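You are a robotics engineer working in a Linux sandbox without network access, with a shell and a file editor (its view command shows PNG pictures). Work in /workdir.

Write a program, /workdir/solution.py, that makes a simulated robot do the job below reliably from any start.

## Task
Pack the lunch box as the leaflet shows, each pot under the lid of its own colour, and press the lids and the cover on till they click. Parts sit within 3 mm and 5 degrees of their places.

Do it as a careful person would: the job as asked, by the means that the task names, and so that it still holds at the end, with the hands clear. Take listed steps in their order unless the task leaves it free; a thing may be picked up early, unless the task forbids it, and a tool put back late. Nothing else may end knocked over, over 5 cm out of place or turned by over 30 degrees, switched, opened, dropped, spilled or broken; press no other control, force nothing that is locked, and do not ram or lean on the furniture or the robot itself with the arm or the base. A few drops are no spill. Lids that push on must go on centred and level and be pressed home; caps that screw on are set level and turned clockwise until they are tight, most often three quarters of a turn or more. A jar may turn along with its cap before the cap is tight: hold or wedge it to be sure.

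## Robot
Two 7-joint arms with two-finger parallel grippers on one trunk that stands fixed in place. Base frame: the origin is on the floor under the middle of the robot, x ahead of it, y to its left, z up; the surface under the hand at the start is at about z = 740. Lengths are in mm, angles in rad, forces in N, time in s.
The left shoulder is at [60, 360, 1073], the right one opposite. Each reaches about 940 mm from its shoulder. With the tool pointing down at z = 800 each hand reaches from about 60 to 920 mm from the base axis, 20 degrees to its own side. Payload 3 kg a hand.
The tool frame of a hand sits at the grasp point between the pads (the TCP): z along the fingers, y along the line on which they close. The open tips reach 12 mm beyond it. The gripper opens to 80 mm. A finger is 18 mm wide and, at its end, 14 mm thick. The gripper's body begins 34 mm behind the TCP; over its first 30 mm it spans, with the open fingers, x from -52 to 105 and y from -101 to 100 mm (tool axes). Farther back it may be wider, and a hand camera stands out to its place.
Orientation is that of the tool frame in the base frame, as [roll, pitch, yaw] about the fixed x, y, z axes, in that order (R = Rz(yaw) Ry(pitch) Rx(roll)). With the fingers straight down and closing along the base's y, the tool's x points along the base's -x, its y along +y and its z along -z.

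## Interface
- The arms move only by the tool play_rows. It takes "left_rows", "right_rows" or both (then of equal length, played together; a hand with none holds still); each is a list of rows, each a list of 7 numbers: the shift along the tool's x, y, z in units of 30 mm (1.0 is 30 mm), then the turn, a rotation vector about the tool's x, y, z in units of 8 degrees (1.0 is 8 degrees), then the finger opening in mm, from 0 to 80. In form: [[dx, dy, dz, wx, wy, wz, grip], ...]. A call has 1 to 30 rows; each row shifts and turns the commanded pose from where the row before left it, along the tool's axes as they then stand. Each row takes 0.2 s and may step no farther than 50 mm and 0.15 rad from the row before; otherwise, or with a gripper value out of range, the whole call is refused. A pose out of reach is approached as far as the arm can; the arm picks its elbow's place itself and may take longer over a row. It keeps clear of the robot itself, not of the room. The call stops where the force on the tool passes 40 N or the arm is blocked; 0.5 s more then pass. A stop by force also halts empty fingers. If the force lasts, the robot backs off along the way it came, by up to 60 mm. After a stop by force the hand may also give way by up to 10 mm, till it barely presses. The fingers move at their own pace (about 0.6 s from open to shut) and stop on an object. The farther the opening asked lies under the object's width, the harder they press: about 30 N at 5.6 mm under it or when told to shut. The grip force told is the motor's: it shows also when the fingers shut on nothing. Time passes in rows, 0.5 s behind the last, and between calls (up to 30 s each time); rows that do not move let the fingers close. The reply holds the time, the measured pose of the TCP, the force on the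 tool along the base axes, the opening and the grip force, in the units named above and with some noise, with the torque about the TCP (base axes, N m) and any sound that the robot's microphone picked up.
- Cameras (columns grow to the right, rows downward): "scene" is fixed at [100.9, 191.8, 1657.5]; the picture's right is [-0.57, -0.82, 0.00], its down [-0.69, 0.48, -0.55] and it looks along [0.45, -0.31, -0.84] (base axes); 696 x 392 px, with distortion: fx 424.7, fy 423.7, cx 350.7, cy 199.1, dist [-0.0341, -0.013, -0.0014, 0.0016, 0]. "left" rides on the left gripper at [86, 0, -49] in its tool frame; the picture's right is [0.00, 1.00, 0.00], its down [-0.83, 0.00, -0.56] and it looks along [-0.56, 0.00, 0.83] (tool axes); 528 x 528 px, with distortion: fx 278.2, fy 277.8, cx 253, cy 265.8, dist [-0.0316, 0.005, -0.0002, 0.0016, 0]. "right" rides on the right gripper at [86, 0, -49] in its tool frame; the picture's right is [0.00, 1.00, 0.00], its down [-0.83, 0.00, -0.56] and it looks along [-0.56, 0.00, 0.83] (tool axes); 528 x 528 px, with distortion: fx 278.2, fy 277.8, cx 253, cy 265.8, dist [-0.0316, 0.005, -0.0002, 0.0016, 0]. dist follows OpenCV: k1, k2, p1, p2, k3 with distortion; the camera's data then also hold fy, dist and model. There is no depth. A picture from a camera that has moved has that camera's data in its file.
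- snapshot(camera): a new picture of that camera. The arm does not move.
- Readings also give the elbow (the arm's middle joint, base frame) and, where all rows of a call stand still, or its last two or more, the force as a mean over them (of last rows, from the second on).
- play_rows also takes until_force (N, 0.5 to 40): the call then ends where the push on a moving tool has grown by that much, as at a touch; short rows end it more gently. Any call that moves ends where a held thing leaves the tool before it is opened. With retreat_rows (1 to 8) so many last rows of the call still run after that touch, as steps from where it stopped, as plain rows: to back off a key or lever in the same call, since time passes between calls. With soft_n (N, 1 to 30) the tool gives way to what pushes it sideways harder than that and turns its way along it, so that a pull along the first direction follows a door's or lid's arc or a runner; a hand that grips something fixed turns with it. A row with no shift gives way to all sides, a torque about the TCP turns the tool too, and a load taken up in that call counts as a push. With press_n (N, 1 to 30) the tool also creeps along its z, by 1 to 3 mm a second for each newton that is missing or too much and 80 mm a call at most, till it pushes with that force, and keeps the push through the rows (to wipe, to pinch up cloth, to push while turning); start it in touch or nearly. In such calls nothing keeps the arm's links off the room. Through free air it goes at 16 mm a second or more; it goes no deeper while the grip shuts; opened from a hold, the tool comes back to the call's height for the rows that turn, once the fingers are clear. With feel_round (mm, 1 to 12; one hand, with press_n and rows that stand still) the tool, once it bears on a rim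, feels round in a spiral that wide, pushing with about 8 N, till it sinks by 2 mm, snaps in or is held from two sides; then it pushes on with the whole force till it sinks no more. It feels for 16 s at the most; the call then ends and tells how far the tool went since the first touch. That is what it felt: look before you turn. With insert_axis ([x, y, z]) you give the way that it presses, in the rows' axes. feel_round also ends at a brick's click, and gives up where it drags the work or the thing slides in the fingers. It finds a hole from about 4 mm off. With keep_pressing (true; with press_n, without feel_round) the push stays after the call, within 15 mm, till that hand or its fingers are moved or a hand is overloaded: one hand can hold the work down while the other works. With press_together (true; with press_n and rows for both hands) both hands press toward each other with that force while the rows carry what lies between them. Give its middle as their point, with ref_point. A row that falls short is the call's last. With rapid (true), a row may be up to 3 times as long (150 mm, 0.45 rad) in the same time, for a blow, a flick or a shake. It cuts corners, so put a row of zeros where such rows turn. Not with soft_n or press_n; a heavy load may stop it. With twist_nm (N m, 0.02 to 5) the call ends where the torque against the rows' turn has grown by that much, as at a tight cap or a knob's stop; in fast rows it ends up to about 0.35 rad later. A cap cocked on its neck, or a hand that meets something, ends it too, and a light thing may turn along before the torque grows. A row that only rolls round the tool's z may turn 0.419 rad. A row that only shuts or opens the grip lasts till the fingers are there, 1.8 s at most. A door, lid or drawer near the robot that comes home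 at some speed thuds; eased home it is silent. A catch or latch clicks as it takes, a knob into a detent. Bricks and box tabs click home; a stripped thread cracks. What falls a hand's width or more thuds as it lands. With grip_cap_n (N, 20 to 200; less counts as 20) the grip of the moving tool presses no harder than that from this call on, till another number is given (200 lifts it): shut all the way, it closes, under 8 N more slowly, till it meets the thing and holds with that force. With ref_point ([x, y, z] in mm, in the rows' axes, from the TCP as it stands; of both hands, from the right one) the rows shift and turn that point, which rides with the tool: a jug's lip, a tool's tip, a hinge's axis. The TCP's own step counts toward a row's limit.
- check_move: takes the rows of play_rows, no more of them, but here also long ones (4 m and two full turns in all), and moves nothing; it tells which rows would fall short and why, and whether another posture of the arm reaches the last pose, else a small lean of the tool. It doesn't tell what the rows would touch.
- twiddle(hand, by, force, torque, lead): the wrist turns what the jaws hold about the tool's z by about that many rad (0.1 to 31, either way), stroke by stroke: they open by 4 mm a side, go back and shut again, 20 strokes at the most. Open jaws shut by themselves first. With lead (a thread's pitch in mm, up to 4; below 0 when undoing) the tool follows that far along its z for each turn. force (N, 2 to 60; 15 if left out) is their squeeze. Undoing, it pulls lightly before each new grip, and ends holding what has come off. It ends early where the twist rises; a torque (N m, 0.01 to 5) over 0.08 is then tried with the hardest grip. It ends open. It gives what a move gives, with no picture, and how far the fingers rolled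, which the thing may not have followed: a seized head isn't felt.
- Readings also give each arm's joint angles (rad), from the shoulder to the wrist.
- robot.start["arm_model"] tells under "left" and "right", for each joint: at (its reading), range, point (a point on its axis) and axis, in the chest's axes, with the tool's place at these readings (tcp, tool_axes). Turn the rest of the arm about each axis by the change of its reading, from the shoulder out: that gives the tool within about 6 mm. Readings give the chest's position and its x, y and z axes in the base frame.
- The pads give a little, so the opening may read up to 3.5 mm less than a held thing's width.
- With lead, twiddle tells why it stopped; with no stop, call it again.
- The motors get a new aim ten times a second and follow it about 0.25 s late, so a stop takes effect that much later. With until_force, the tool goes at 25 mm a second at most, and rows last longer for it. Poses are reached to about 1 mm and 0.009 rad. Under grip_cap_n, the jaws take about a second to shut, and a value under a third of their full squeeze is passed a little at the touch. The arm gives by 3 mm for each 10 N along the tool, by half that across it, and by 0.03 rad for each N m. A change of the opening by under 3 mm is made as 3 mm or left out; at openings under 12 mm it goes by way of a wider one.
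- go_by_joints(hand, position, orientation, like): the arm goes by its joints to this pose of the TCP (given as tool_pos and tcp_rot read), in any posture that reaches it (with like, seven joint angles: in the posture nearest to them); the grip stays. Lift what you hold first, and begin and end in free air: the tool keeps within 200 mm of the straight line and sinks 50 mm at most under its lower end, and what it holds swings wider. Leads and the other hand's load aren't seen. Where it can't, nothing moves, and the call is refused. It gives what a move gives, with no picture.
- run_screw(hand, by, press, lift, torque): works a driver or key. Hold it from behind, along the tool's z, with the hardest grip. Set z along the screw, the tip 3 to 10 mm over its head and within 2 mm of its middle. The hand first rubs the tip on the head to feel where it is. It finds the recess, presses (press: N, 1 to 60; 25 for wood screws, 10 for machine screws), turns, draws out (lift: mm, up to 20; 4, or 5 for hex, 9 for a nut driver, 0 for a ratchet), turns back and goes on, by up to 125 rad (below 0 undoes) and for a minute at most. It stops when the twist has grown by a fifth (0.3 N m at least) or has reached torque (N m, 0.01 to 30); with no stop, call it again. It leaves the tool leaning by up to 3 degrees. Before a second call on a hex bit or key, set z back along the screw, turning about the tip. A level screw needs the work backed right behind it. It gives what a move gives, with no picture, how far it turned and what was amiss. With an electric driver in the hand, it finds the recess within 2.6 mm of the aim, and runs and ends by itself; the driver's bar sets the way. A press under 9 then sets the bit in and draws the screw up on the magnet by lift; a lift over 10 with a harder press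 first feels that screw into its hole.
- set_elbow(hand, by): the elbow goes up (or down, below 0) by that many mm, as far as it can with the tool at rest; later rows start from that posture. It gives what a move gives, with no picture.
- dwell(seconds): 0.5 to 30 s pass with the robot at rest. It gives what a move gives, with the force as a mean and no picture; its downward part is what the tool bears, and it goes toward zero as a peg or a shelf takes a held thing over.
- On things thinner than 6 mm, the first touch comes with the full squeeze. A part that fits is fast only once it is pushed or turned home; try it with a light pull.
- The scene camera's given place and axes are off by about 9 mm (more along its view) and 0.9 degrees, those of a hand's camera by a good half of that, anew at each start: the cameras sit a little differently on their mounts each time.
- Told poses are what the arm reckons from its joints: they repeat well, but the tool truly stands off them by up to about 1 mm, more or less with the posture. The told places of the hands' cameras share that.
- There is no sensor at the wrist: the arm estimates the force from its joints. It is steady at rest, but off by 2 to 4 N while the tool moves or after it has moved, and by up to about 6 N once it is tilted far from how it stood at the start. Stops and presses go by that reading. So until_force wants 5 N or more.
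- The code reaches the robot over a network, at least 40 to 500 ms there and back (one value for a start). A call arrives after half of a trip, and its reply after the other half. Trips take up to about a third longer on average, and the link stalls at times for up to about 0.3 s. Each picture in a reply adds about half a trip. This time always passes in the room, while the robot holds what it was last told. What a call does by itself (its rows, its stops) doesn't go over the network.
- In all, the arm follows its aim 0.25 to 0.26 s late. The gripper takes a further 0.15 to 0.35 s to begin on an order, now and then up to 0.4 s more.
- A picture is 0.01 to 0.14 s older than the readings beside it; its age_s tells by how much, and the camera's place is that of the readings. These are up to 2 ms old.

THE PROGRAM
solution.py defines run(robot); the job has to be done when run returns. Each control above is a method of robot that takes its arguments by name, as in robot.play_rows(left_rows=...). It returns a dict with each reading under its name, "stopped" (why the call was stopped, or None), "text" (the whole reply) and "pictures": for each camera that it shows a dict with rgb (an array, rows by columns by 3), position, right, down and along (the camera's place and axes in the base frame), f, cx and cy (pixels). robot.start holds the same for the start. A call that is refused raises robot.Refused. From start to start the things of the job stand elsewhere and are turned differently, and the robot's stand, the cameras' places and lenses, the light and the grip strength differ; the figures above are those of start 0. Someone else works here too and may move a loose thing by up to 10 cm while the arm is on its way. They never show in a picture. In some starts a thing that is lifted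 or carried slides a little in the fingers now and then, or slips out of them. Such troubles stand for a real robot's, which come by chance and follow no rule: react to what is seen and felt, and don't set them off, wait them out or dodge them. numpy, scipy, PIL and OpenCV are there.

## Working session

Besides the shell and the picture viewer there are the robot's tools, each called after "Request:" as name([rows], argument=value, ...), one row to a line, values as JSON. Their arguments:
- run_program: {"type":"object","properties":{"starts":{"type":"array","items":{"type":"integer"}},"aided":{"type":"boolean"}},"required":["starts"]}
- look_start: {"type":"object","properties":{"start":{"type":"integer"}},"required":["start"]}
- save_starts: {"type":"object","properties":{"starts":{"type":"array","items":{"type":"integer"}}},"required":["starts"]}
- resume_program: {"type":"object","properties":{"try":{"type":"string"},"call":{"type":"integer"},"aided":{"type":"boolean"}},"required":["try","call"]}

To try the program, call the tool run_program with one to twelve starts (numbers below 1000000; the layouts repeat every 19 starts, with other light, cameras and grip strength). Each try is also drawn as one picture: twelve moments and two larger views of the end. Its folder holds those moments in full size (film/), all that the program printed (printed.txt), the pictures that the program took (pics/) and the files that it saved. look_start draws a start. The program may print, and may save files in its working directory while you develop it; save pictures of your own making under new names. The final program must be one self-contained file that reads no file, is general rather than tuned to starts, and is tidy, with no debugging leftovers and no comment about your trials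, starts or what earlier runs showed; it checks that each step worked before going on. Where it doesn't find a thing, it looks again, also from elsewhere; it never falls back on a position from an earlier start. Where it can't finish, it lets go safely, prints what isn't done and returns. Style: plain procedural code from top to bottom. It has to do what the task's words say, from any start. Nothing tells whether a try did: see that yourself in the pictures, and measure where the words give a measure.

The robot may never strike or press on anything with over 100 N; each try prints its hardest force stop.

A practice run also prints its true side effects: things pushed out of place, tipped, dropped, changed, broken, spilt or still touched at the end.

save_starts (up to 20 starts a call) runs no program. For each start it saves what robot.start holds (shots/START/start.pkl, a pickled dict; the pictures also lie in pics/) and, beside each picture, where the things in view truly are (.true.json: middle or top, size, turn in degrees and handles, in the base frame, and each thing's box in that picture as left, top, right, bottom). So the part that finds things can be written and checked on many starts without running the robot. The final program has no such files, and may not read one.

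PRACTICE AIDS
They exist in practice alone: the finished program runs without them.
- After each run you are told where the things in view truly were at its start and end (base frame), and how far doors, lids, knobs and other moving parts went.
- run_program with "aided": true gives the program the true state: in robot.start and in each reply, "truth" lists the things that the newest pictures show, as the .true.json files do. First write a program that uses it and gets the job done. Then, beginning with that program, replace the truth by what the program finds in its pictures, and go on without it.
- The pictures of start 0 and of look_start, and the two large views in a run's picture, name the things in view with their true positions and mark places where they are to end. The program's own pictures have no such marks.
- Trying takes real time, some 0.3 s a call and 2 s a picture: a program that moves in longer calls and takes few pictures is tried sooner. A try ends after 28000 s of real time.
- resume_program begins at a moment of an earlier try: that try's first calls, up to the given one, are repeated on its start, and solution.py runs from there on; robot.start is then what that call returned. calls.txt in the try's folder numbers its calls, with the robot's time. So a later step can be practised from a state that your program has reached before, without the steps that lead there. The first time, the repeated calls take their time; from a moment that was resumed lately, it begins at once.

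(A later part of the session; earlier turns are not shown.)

View /workdir/view/a.png

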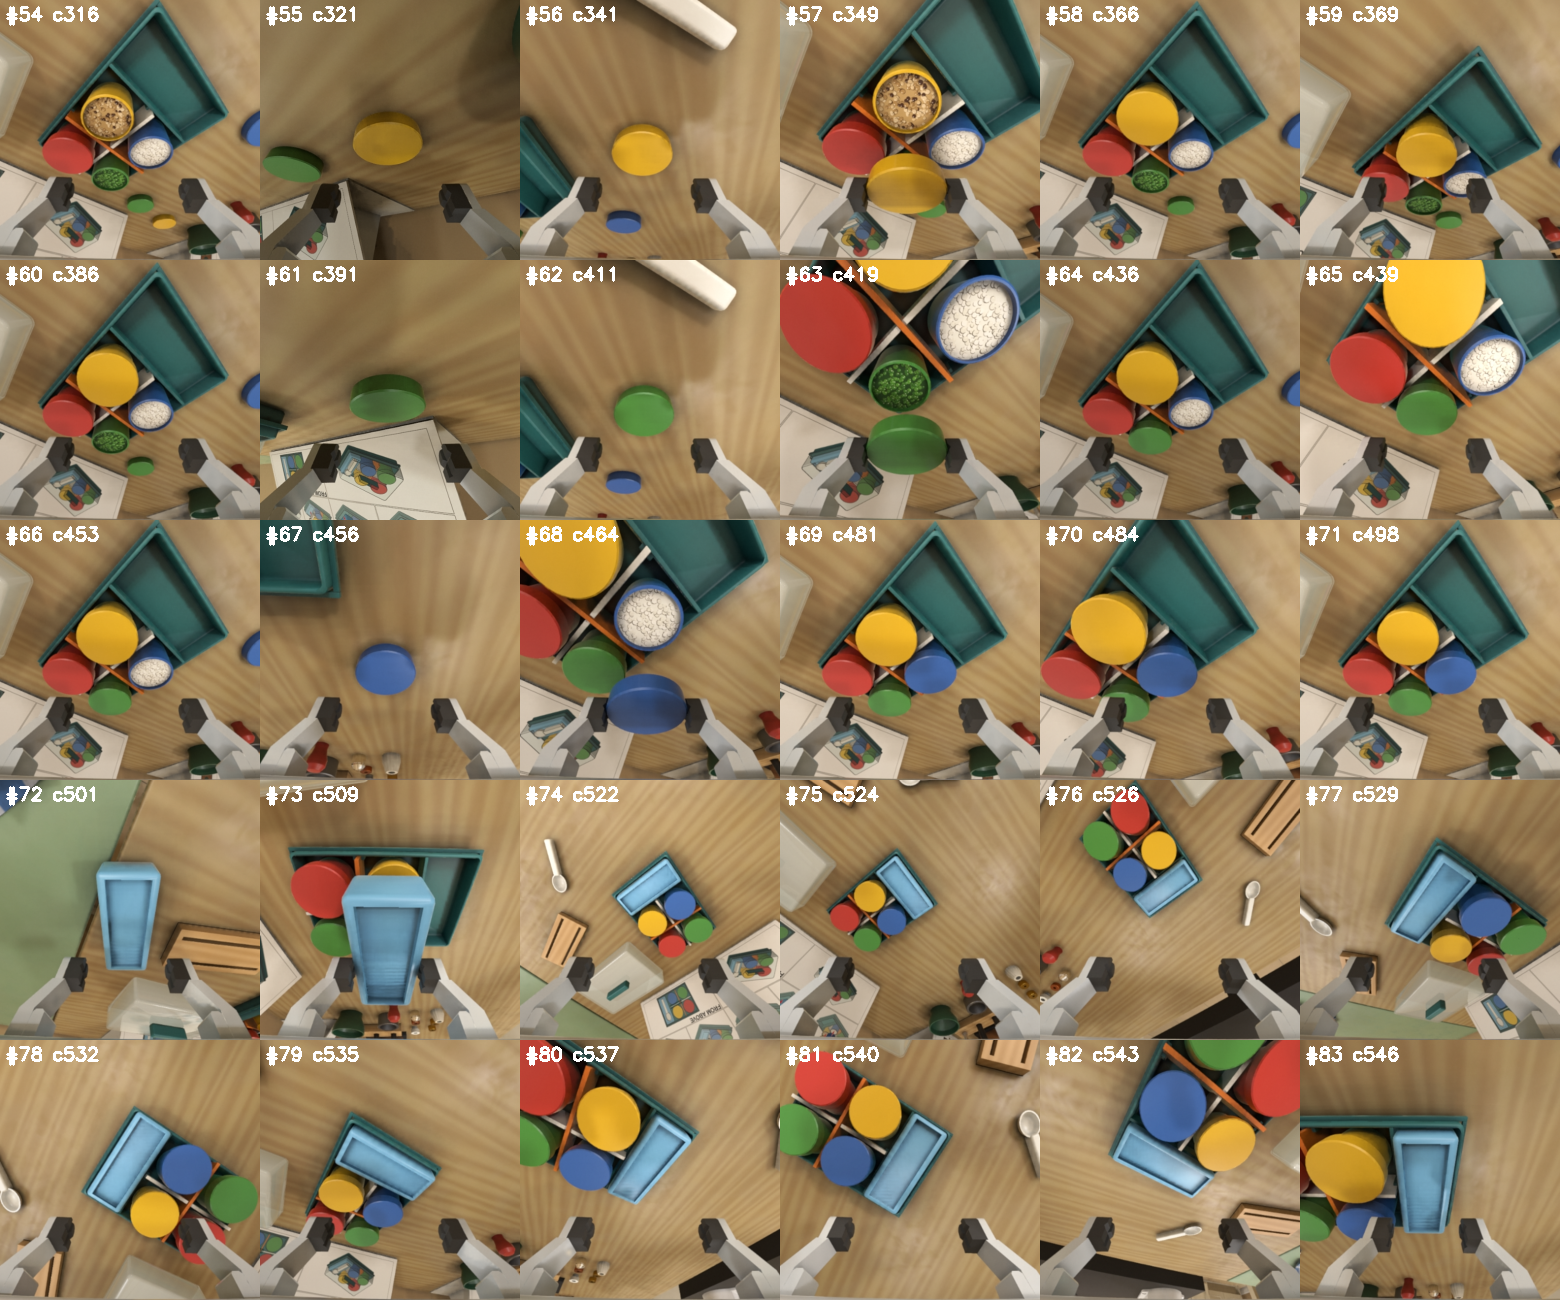

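```bash
cd /workdir && ls && wc -l src/* && cat src/7_handling.py
```

```text
__pycache__
ba.py
cfg.sh
col.py
dev_survey.py
dev_tail.py
e1.py
exp.sh
exp_head.py
geo.py
ik.py
lib0.py
lint.py
m1.py
m2.py
m3.py
m4.py
m8.npy
mk.sh
ml.py
mont.py
off.py
pics
rep.sh
resume_tail.py
runs
sh.py
sh2.py
shots
solution.py
solution_final_v1.py
solution_final_v2.py
src
src_v1
src_v2
src_v3
src_v4
src_v5
src_v6
src_v7
src_v8
start0
sum.sh
t1.py
t10.py
t11.py
t12.py
t13.py
t14.py
t15.py
t16.py
t17.py
t18.py
t19.py
t2.py
t20.py
t21.py
t22.py
t23.py
t24.py
t25.py
t26.py
t27.py
t28.py
t29.py
t3.py
t30.py
t31.py
t32.py
t33.py
t34.py
t35.py
t36.py
t37.py
t38.py
t39.py
t4.py
t40.py
t41.py
t42.py
t43.py
t44.py
t45.py
t46.py
t47.py
t48.py
t49.py
t5.py
t50.py
t51.py
t52.py
t53.py
t54.py
t55.py
t56.py
t57.py
t58.py
t59.py
t6.py
t60.py
t61.py
t62.py
t63.py
t64.py
t65.py
t66.py
t67.py
t7.py
t8.py
t9.py
tr.py
view
  249 src/1_head.py
  153 src/2_motion.py
  439 src/3_vision.py
  139 src/4_room.py
   98 src/5_looking.py
  225 src/6_planning.py
  389 src/7_handling.py
 1692 total
# ---------------------------------------------------------------- taking and putting

def depth(name, tool):
    """How far the finger tips reach down past a thing's top."""
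    return highest(name, W.things[name]) - apply(tool, (0, 0, TIP))[2]


def way_out(tool):
    """The steepest direction along the pads, scaled to a rise of one."""
    up = UP - tool[:3, 1] * tool[2, 1]
    return up / up[2]


def over(name, tool, margin):
    """A tool's pose at a thing, drawn back till the finger tips are by a margin above it."""
    return shifted(tool, *way_out(tool) * (depth(name, tool) + margin))


def approach(name, way):
    """Hover over a thing and look at it; tells whether it is where it was thought to be.

    A fallen thing has just been seen from all sides, and may well be hidden from here.
    """
    take_turn(way.hand)
    W.things[name], W.grip[way.hand] = way.start, way.width + way.slack
    arrived = travel(way.hand, over(name, way.start @ way.grasp, 28))
    if not arrived:
        rise(way.hand, 50)
    seen = spot(snapshot(way.hand), name) or arrived and not in_order(name, way.start)
    if not (arrived and seen):                                       # next time from another side
        W.failed.append(way.start @ way.grasp)
    if not seen:
        search(name)
    return arrived and seen


def shut_on(hand, least, most):
    """Shut the fingers; tells whether something of about such a width is between them."""
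    set_grip(hand, 0)
    if W.reply["stopped"]:                                           # a jolt halts the fingers
        set_grip(hand, 0)
    return least - 2.5 < opening(hand) + 0.7 < most + 2.5


def note_hold(name, hand, T, grasp, width):
    """Note that a hand has shut on a thing at a pose, and so has drawn it to the middle between its fingers."""
    pose = inverse(measured(hand)) @ T
    W.held = SimpleNamespace(name=name, hand=hand, pose=shifted(pose, dy=-(pose @ grasp)[1, 3]), width=width)


def take(name, way):
    """Take hold of a thing; tells whether the fingers have it."""
    hand, least, most = way.hand, way.width, way.width
    if way.kind == "scoop":                                          # it may turn between the pads
        least, most = min(KIT[name].hold.width, KIT[name].size[2]), way.width + 4
    if not approach(name, way):
        return False
    goal = W.things[name] @ way.grasp
    if line_up(hand, over(name, goal, 4), 0.4 if way.width < 10 else 1.0):
        lower(hand, goal[2, 3], along=way_out(goal))
    if measured(hand)[2, 3] < goal[2, 3] + 2.5 and shut_on(hand, least, most):
        W.homes.setdefault(name, W.things[name])
        note_hold(name, hand, W.things.pop(name), way.grasp, least)
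        return True
    W.failed.append(goal)
    set_grip(hand, way.width + way.slack)
    move(hand, over(name, goal, 28), step=6)
    if not in_order(name, way.start):
        search(name)
    return False


def drag(name, way):
    """Bear lightly on a thing and draw it along."""
    hand = way.hand
    if not approach(name, way):
        return
    touch = W.things[name] @ way.grasp
    if move(hand, shifted(touch, dz=8), step=8, until_force=8) and not lower(hand, touch[2, 3] - 16, step=1.0):
        move(hand, shifted(W.aim[hand], dz=-1.5))
        before = measured(hand)
        move(hand, shifted(W.aim[hand], *(way.goal - way.start)[:2, 3]), step=4, until_force=14)
        W.things[name] = shifted(W.things[name], *(measured(hand) - before)[:2, 3])
    else:
        W.failed.append(touch)
    rise(hand, 40)
    if leaning(way.start):
        search(name)


def let_go():
    """Open the fingers a little and draw them up past the thing."""
    held = W.held
    note_release()
    set_grip(held.hand, max(held.width, opening(held.hand)) + KIT[held.name].hold.slack)
    rise(held.hand, depth(held.name, W.aim[held.hand]) + 14, step=4)


def check_hold(view):
    """Correct the pose of the held thing from a picture; it counts as sunk or tipped only if that shows clearly.

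    A divider is seen edge on, which does not tell its height.
    """
    name, T, pads = W.held.name, view.tool @ W.held.pose, view.tool @ frame(z=6)
    loose, proof = (SLIDING + ("pitch",), 0.04) if KIT[name].rest else (FLOATING, 0.2)
    fits = [(fit([view], name, T, (8, 4, 2, 2), SLIDING, pads), proof)]
    fits += [(fit([view], name, T, reaches, loose, pads), 0) for reaches in ((24, 12, 6, 3, 2), (10, 5, 3, 2), (4, 2))]
    T, _ = max(fits, key=lambda entry: support([view], name, entry[0], 1.0)[0] + entry[1])
    W.held.pose = inverse(view.tool) @ T


def set_aside():
    """Put the held thing on a free place, else where it came from."""
    name, hand, grasp = W.held.name, W.held.hand, inverse(W.held.pose)
    poses = [resting(name, grasp, place) for place in free_places(name) or stances(name, W.homes[name], False)]
    pose = best_pose(hand, poses, grasp, W.held.width + 8, room_maps(name))[1]
    goal = pose @ grasp
    travel(hand, shifted(goal, dz=20))
    line_up(hand, shifted(goal, dz=12), 3)
    spare = apply(goal, finger_points(W.held.width))[:, 2].min() - TABLE
    lower(hand, goal[2, 3] - min(2, spare - 2), step=1.5)
    let_go()
    W.things[name] = frame(*pose[:3, 3], heading(pose)) if tilt(pose) < 5 else pose


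def meeting(giver, first, second):
    """A thing's pose in mid-air at which two hands with these grasps come at it from their own sides.

    All of it is pitched, as no wrist can turn a camera to the far side.
    """
    down = first[:3, 2] + second[:3, 2] + 0.1 * (first[:3, 0] + second[:3, 0])
    left = (first[:3, 2] - second[:3, 2]) * (1 if giver == "right" else -1)
    T = np.eye(4)
    T[:3, :3] = Rotation.align_vectors([(0, 1, 0), -UP], [100 * left, down])[0].as_matrix()
    T[:3, 3] = -apply(T, (first[:3, 3] + second[:3, 3]) / 2)
    return frame(500, 0, TABLE + 100 + 0.45 * slant(first), pitch=28) @ T


def hand_over(second):
    """Pass the held thing to the other hand, if that gets hold of it; the empty hand goes out of the way."""
    name, giver, taker, heights = W.held.name, W.held.hand, OTHER[W.held.hand], height_map()
    grasps, width = {giver: inverse(W.held.pose), taker: second}, KIT[name].hold.width
    T = meeting(giver, grasps[giver], second)
    T = shifted(T, dz=np.clip(20 - min(clearance(hand, T @ grasps[hand], heights) for hand in HANDS), 0, 120))
    aside = {hand: shifted(plumb(T @ grasps[hand]), dy=170 if hand == "left" else -170) for hand in HANDS}
    W.grip[taker] = min(width + 24, 80)
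    try:
        if all(travel(hand, aside[hand]) for hand in (giver, taker)) and move(giver, T @ grasps[giver]):
            T = measured(giver) @ W.held.pose
            if (move(taker, *(T @ second @ frame(z=z) for z in (-100, -30)))
                    and move(taker, T @ second, step=3, until_force=9) and shut_on(taker, width, width)):
                note_hold(name, taker, T, second, width)
    finally:
        for hand in HANDS:
            if not W.held or W.held.hand != hand:
                set_grip(hand, opening(hand) + 16)
                move(hand, W.aim[hand] @ frame(z=-100), aside[hand], step=20)
    move(W.held.hand, aside[W.held.hand])
    take_turn(W.held.hand)


# ---------------------------------------------------------------- into the box

NUDGES = ((0, 0, 0), (0, 0, 0), (1, 0, 0), (-1, 0, 0), (0, 1, 0), (0, -1, 0))    # x, y and yaw, in units of room
ENDWISE = ((2, 0, 0), (-2, 0, 0), (0, 0, 0.7), (0, 0, -0.7), (3, 0, 0), (-3, 0, 0), (4, 0, 0), (-4, 0, 0))
ASLANT = tuple(product((1.2, -1.2), (1.2, -1.2), (0,)))


def sight_seat(name):
    """Hover over the box and look at it and at the held thing; gives the pose that this is to take, or None."""
    hand, pot = W.held.hand, name.replace("lid", "pot")
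    for _ in range(3):
        take_turn(hand)
        grasp = inverse(W.held.pose)
        cost, seat = best_pose(hand, stances(name, seat_of(name), True), grasp, 0, room_maps(name))
        turn = inverse(seat_of(name)) @ seat
        offset = (W.things["box"] - seat)[:2, 3] if pot == name else -50 * (seat @ grasp)[:2, 0]
        hover = at_height(shifted(seat, *offset), TABLE + 72) @ grasp
        if not (np.isfinite(cost) and travel(hand, in_the_clear(hand, hover))):
            break
        view = snapshot(hand)
        check_hold(view)
        box_shows = name == "cover" or spot(view, "box")
        if pot != name and (spot(view, pot) or box_shows):
            return frame(*W.things[pot][:3, 3], heading(seat_of(name) @ turn))
        if box_shows:
            return seat_of(name) @ turn
        search("box")
    return None


def insert(name):
    """Set the held thing into its seat; tells whether it went all the way down."""
    hand, way = W.held.hand, KIT[name].way_in
    for nudge in NUDGES + (ENDWISE if KIT[name].rest else ASLANT):
        seat = sight_seat(name)
        if seat is None:
            break
        x, y, yaw = way.room * np.array(nudge)
        high, entry, stop = (at_height(seat @ frame(x, y, 0, yaw), TABLE + z) @ inverse(W.held.pose)
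                             for z in (64, way.entry, way.stop))
        if (move(hand, high, step=5, until_force=12)
                and line_up(hand, shifted(entry, dz=2.5), 0.38 * way.room, W.held.pose)):
            lower(hand, stop[2, 3] - 1, step=1.0)
        reached = (measured(hand) @ W.held.pose)[2, 3] - TABLE
        if reached < way.stop + way.short:
            return True
        move(hand, high, step=6)
        early = reached - (way.entry if reached > way.entry - 1.5 else RIM)
        if 1.5 < early < 8:                                          # it hangs lower in the fingers than was thought
            W.held.pose = W.held.pose @ frame(z=-early)
    return False


def centre(name):
    """Lift the held thing a little within the box and set it down again right on its place."""
    hand, now = W.held.hand, measured(W.held.hand) @ W.held.pose
    seat = min(stances(name, seat_of(name), True), key=lambda T: abs(wrap(heading(T) - heading(now))))
    goal = at_height(seat, now[2, 3]) @ inverse(W.held.pose)
    rise(hand, 3)
    line_up(hand, shifted(goal, dz=3), 0.5, W.held.pose, above=4)
    lower(hand, goal[2, 3] - 0.5, step=1.0)


def press(hand, forces):
    """Push straight down, harder each time; tells whether the click was heard."""
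    for force in forces:
        lower(hand, measured(hand)[2, 3] - 28, force, step=1.0)
        if W.snapped:
            return True
    return False


def fasten(name):
    """Press the held lid or cover home and let it go; if it has not clicked, press on its middle."""
    hand, height = W.held.hand, KIT[name].size[2]
    if press(hand, (26,)):
        W.packed.append(name)
        if name != "cover":                                          # a hard push drags the pot aside
            centre(name)
    let_go()
    if name not in W.packed:
        x, y, z = W.things[name][:3, 3]
        move(hand, hand_pose(x, y, z + height + TIP + 10, heading(W.aim[hand])))
        set_grip(hand, 0)
        if press(hand, (26, 36)) or abs(measured(hand)[2, 3] - TIP - height - seat_of(name)[2, 3]) < 1:
            W.packed.append(name)
        rise(hand, 15)


# ---------------------------------------------------------------- checking what is packed

LEEWAY = {"pot": 3.5, "lid": 1.4, "spoon": 1.6}                      # the rest are held in place by the box


def note_seated(name):
    T = W.things[name]
    W.things[name] = frame(*T[:2, 3], seat_of(name)[2, 3], heading(T))
    if name.endswith("lid"):
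        W.things[name.replace("lid", "pot")] = at_height(W.things[name], TABLE + FLOOR)


def look_at_box():
    """A picture of the whole box from above, with its pose brought up to date as long as it is open."""
    for _ in range(3):
        W.grip[W.hand] = 80.0
        travel(W.hand, in_the_clear(W.hand, hand_pose(*W.things["box"][:2, 3], TABLE + 105, heading(W.aim[W.hand]))))
        view = snapshot(W.hand)
        if "cover" in W.packed or spot(view, "box"):
            break
        search("box")
    return view


def shows(view, name):
    """Correct a packed thing's pose from a picture; tells whether it is there, and a spoon the right way up."""
    T = fit([view], name, W.things[name], (8, 4, 2, 2))
    share, expected = support([view], name, T, 2.5)
    if share < 0.3 or expected < 20 or name == "spoon" and tilt(right_way_up([view], name, T)) > 90:
        return False
    W.things[name] = T
    return True


def astray(name):
    """How far a thing is from its seat, as a share of its leeway."""
    error = inverse(seat_of(name)) @ W.things[name]
    turn = wrap(heading(error), KIT[name].period) if KIT[name].period else 0.0
    return max(np.linalg.norm(error[:2, 3]), abs(turn) * 0.6) / LEEWAY.get(kind_of(name), np.inf)


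def tidy(names):
    """Look at packed things and centre those that are off their places; tells whether all of them show."""
    for _ in range(2 + len(names)):
        view = look_at_box()
        showing = [name for name in names if shows(view, name)]
        name = max(showing, key=astray, default=None)
        if name is None or astray(name) < 1:
            break
        if take(name, best_way(name, W.things[name])):
            centre(name)
            let_go()
            note_seated(name)
    return showing == names


def verified(name):
    """Look at a thing just packed.  A lid that has clicked is on its pot; anything else has to show there."""
    note_seated(name)
    if tidy([name]) or name.endswith("lid"):
        return True
    W.packed.remove(name)
    if name == "cover":
        raise Trouble("the cover has clicked, but does not show on the box")
    search(name)
    if in_box(W.things[name]) and in_order(name, W.things[name]) and astray(name) < 1:
        W.packed.append(name)
    return name in W.packed


# ---------------------------------------------------------------- the job

def deliver(name):
    """One go at bringing a thing to its seat, or to a place from which that is easier."""
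    if name not in W.things:
        search(name)
    way = choose_way(name)
    if not np.isfinite(way.cost):
        raise Trouble(f"the {name} is out of reach")
    if way.kind == "drag":
        drag(name, way)
        return
    if name == "cover" and way.kind == "pack":
        take_turn(way.hand)
        tidy([colour + " lid" for colour in COLOURS])
        pack("spoon")                                                # it lies loose, and may have been knocked
    if not take(name, way):
        return
    if KIT[name].rest and in_box(way.start):                         # a divider that is askew jams and lifts the box
        move(way.hand, shifted(plumb(W.aim[way.hand]), dz=8), step=2)
    rise(way.hand, 24, step=4)
    if way.second is not None:
        hand_over(way.second)
    W.snapped = False
    if way.kind != "pack" or not insert(name):
        set_aside()
        if way.kind == "scoop" or tilt(W.things[name]) > 5:
            search(name)
    elif name.endswith(("lid", "cover")):
        fasten(name)
    else:
        let_go()
        W.packed.append(name)


def pack(name):
    """Bring one thing to its seat, with a fresh look and a fresh plan after each mishap."""
    W.failed = []
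    for _ in range(14):
        try:
            if name not in W.packed:
                deliver(name)
            if name in W.packed and verified(name):
                return
        except Slipped:
            rise(W.hand, 40)
            if name not in W.packed:
                search(name)
    raise Trouble(f"the {name} did not go into its place")


def run(robot):
    W.robot, W.reply, W.hand, W.held, W.snapped = robot, robot.start, "right", None, False
    W.packed, W.failed, W.homes = [], [], {}
    W.reading_offset = {hand: np.zeros(3) for hand in HANDS}
    W.aim = {hand: measured(hand) for hand in HANDS}
    W.grip = {hand: 80.0 for hand in HANDS}
    W.mount = {hand: np.eye(4) for hand in HANDS}
    try:
        get_bearings()
        for name in STEPS:
            pack(name)
    except (Trouble, robot.Refused) as trouble:
        print(f"Stopped: {trouble}.  Not packed:", ", ".join(name for name in STEPS if name not in W.packed))
        if W.held:
            with suppress(Slipped):
                set_aside()
    for hand in HANDS:
        park(hand)
```

```bash
cd /workdir && cat src/6_planning.py
```

```text
# ---------------------------------------------------------------- choosing how to take hold

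NEAR = 400.0                                                         # nothing is put closer to the table's edge


def plan(kind, cost, hand, start, grasp, width=0.0, slack=0.0, goal=None, second=None):
    """kind: pack, ferry, scoop or drag; start and goal: poses of the thing; grasp: the tool's pose in its frame;
    width and slack: what the fingers shut on and open by; second: the other hand's grasp, if it takes over."""
    return SimpleNamespace(kind=kind, cost=cost, hand=hand, start=start, grasp=grasp, width=width, slack=slack,
                           goal=goal, second=second)


def cheapest(ways):
    return min(ways, key=lambda way: way.cost, default=plan("pack", np.inf, None, None, None))


def grasp_pose(name, side=0.0, lean=0.0):
    """The usual grasp of a thing; leaning fingers hold with their lower corners."""
    grip = KIT[name].hold
    return hand_pose(grip.x, 0, grip.tips + abs(lean) / 20, side, lean) @ frame(x=np.clip(lean / 3, -6, 6), z=-TIP)


def stances(name, T, boxed):
    """The poses in which a thing is the same; in the box, round ones are held across their cell's diagonal."""
    period = KIT[name].period
    if period or not boxed:
        return [T @ frame(yaw=turn) for turn in np.arange(0, 360, period or 15)]
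    return [frame(*T[:3, 3], heading(W.things["box"]) + turn) for turn in (45, 135, 225, 315)]


def seat_of(name):
    return W.things["box"] @ KIT[name].seat


def in_box(T):
    x, y, _ = apply(inverse(W.things["box"]), T[:3, 3])
    return abs(x) < KIT["box"].size[0] / 2 and abs(y) < KIT["box"].size[1] / 2


def in_order(name, T):
    """Whether a thing stands upright on the table, in its rack or at its own seat."""
    if in_box(T):
        return tilt(T) < 5 and gap(T, seat_of(name)) < 7 and name != "cover"
    return tilt(T) < 5 and T[2, 3] < TABLE + KIT[name].rest + 2


def best_pose(hand, poses, grasp, width, maps):
    """Of some poses of a thing, the one that the hand works at most easily, with its cost."""
    costs = [awkwardness(hand, T @ grasp, width, maps) for T in poses]
    return min(costs), poses[int(np.argmin(costs))]


def best_way(name, source, places=None, leans=(0,)):
    """The hand and grasp that take a thing most easily to its seat, or to one of some places on the table."""
    maps, grip, boxed, ways = room_maps(name), KIT[name].hold, in_box(source), []
    sources, goals = stances(name, source, boxed), places or stances(name, seat_of(name), True)
    for hand, side, lean in product(HANDS, (0, 180) if KIT[name].period == 360 else (0,), leans):
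        grasp = grasp_pose(name, side, lean)
        taking, start = best_pose(hand, sources, grasp, 0 if boxed else grip.width + 12, maps)
        taking += 0 if boxed else crowding(name, start @ grasp, grip.width, 10)
        putting, goal = best_pose(hand, goals, grasp, grip.width + 8 if places else 0, maps)
        ways.append(plan("ferry" if places else "pack", taking + putting + (hand == "left"), hand, start, grasp,
                         grip.width, grip.slack if boxed else 12, goal))
    return cheapest(ways)


def free_places(name):
    """Poses on bare table between the arms; a spoon lies so that either wrist can take it from either end."""
    yaws = (-30, 0, 30, 150, 180, 210) if KIT[name].period == 360 else range(0, 360, 30)
    room = CELL * cv2.distanceTransform((height_map(ignore=(name,)) == 0).astype(np.uint8), cv2.DIST_L2, 5)
    spare = (room - np.hypot(*KIT[name].size[:2]) / 2)[::4, ::4]
    spots = GRID[::4, ::4][spare > 0]
    costs = np.linalg.norm(spots - (520, -80), axis=1) + 999 * (spots[:, 0] < NEAR)
    best = [k for k in np.argsort(costs + 15 * np.maximum(0, 20 - spare[spare > 0])) if costs[k] < 400][:6]
    return [frame(x, y, TABLE, yaw) for x, y in spots[best] for yaw in yaws]


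# ---------------------------------------------------------------- picking up what has fallen

RIGHTS_ITSELF = {"pot": 30.0, "lid": 50.0}                           # let go at less of a tilt, it falls upright
REACH_OVER = 78.0                                                    # between two hands side by side on one thing


def pinches(name):
    """Grasps from all sides of a thing, each with the width between the pads."""
    grip, height, end = KIT[name].hold, KIT[name].size[2], extent(name)[0] / 2 - 11
    if not KIT[name].period:
        levels, past = ((28, 39.5), 6) if name.endswith("pot") else ((6.5,), 4.5)
        for z, side, lean in product(levels, range(0, 360, 15), range(-180, 180, 10)):
            yield hand_pose(0, 0, z, side, lean) @ frame(z=past - TIP), grip.width
        for side, roll in product(range(0, 360, 15), (90, -90)):     # by its two faces
            yield frame(z=height / 2, yaw=side, roll=roll) @ hand_pose(0, 0, 11, 0) @ frame(z=-TIP), height
        return
    stations = (grip.x, -end) if name == "spoon" else (grip.x, -end, end)
    for x, roll, side in product(stations, (0,) if name == "cover" else (0, 90, 180, 270), (0, 180)):
        across, deep = (height, grip.width) if roll % 180 else (grip.width, height)
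        tips = deep / 2 - min(7, deep + 0.3)
        yield frame(x, 0, height / 2, roll=roll) @ hand_pose(0, 0, tips, side) @ frame(z=-TIP), across


def spares_palm(name, grasp):
    return apply(inverse(grasp), KIT[name].corners)[:, 2].min() > PALM + 2


def resting(name, grasp, place=np.eye(4)):
    """The pose in which a thing held so is set down on a place: as upright as a leaning hand can make it."""
    T = hand_pose(0, 0, 0, 0, np.degrees(np.arcsin(np.clip(grasp[2, 0], -0.52, 0.56)))) @ inverse(grasp)
    return on_table(name, place @ shifted(T, *-middle(name, T)))


def second_grasp(name, first):
    """The grasp from above with which the other hand can take a thing over, or None if it has no room."""
    x, camera_end = first[0, 3], first[0, 0]
    if slant(first) > 150 and not KIT[name].period:
        return grasp_pose(name, heading(first) + 90)
    if slant(first) > 150 and (name != "spoon" or x < -30):
        return grasp_pose(name, 180 * (camera_end > 0))
    if KIT[name].period == 180 and slant(first) > 80 and x * camera_end > 40:
        return shifted(grasp_pose(name, 180 * (x < 0)), dx=x - np.sign(x) * REACH_OVER - KIT[name].hold.x)
    return None


def best_rescue(name, source):
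    """The easiest way to pick up a thing that lies anyhow and to get it upright on the table again."""
    maps, ways = room_maps(name), []
    if not KIT[name].period:
        source = source @ frame(yaw=np.degrees(np.arctan2(source[2, 1], source[2, 0])))
    for grasp, width in pinches(name):
        if slant(source @ grasp) > 46 or not spares_palm(name, grasp):
            continue
        cost, second = 3 * crowding(name, source @ grasp, width, 8) + 0.3 * abs(grasp[0, 3]), None
        left_over = tilt(resting(name, grasp))
        if left_over < RIGHTS_ITSELF.get(kind_of(name), 5):
            cost += left_over
        else:
            second = second_grasp(name, grasp)
            cost += 150 if second is None else 60
        ways += [plan("ferry", cost + awkwardness(hand, source @ grasp, 0, maps), hand, source, grasp, width, 8,
                      second=second) for hand in HANDS]
    return cheapest(ways)


def best_scoop(name, source):
    """The easiest way to pick up a long thing that leans sideways: by two of its edges, with the fingers level."""
    maps, width, height, ways = room_maps(name), KIT[name].hold.width, KIT[name].size[2], []
    roll, end = np.arctan2(source[2, 1], source[2, 2]), extent(name)[0] / 2 - 11
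    sin, cos = abs(np.sin(roll)), abs(np.cos(roll))
    across = width * cos + height * sin
    tips = -min(abs(width * sin - height * cos) / 2 + 4, (width * sin + height * cos) / 2)
    for x, side in product(np.linspace(-end, KIT[name].hold.x if name == "spoon" else end, 5), (0, 180)):
        square_on = source @ frame(x, 0, height / 2, roll=-np.degrees(roll)) @ hand_pose(0, 0, tips, side)
        for tool in (square_on @ frame(z=-TIP), plumb(square_on) @ frame(z=-TIP)):
            grasp = inverse(source) @ tool
            if slant(tool) < 46 and spares_palm(name, grasp):
                cost = 170 + 3 * crowding(name, tool, across, 8) + crowding(name, tool, across, 18) / 5 + 0.3 * abs(x)
                ways += [plan("scoop", cost + awkwardness(hand, tool, 0, maps), hand, source, grasp, across, 8)
                         for hand in HANDS]
    return cheapest(ways)


# ---------------------------------------------------------------- choosing what to do next

def best_lift(name, source):
    """Straight into the box if one hand can do that with ease, else first to a place where it can."""
    if not in_order(name, source):
        return best_rescue(name, source)
    way = best_way(name, source)
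    if way.cost > 25 and (places := free_places(name)):
        ferry = best_way(name, source, places, (0, 12, -12, 24, -24, 34, -31))
        later = best_way(name, ferry.goal).cost
        ferry.cost += later + (90 if KIT[name].rest else 15)         # a divider on the table may topple
        way = cheapest([way, ferry])
        if way.cost > later + 100 and KIT[name].period:
            by_its_end = best_rescue(name, source)
            by_its_end.cost += later + 60
            way = cheapest([way, by_its_end])
    return way


def best_drag(name, source):
    """The easiest way to draw a thing along, with the shut fingers on its top, to where it is easier to lift."""
    maps, points, ends, ways = room_maps(name), apply(source, filling(name)), [], []
    lengthwise, wedged = np.degrees(np.arctan2(source[1, 0], source[0, 0])), taken_up(name, points)
    lying = on_table(name, squared(name, source)) if leaning(source) else source
    for course in (*range(0, 360, 30), 6, -6, 174, -174):
        pull, grazing = frame(yaw=lengthwise + course)[:3, 0], 0.0
        for length in range(5, 161, 5):
            end = shifted(lying, *length * pull)
            grazing = max(grazing, (taken_up(name, points + length * pull) - wedged) / len(points))
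            if end[0, 3] < min(NEAR, source[0, 3]) or grazing > 0.05:
                break
            if length % 40 == 0:
                cost = best_lift(name, end).cost + taken_up(name, apply(end, filling(name)))
                ends.append((min(cost, 300 + length * pull[0]) + (length / 25) ** 2 + 4000 * grazing, length, pull))
                if cost < 100:
                    break
    if not ends:
        return cheapest(ways)
    later, length, pull = min(ends, key=lambda end: end[0])
    hub = middle(name, source)
    x, y, _ = hub + pull * (max(-20, ((points - hub) @ pull).min()) if leaning(source) else 8)
    distances = np.linalg.norm(points[:, :2] - (x, y), axis=1)
    top = points[distances < distances.min() + 12, 2].max() + 1
    for hand, roll, yaw, side in product(HANDS, (0, -18, 18, -28, 28), range(0, 360, 15), (0, 7, -7)):
        tool = hand_pose(x, y, top, yaw) @ frame(roll=roll) @ frame(side, -14 * np.sign(roll), -TIP)
        cost = awkwardness(hand, tool, 0, maps) + abs(side)
        if cost < 200:
            cost += crowding(name, tool) + awkwardness(hand, shifted(tool, *length * pull), 0, maps)
        ways.append(plan("drag", 20 + later + cost, hand, source, inverse(source) @ tool,
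                         goal=shifted(source, *length * pull)))
    return cheapest(ways)


def choose_way(name):
    """A thing is lifted; one that is hemmed in or too far off is drawn along, unless that would topple it."""
    source = W.things[name]
    way = best_lift(name, source)
    if leaning(source):
        if KIT[name].period and name != "cover":
            way = cheapest([way, best_scoop(name, source)])
        worth_dragging = way.cost > 250
    else:
        low = highest(name, source) - lowest(name, source) < extent(name)[0] / 3
        worth_dragging = way.cost > 100 and low and not (KIT[name].rest and abs(source[2, 2]) > 0.5)
    return cheapest([way, best_drag(name, source)]) if worth_dragging else way
```

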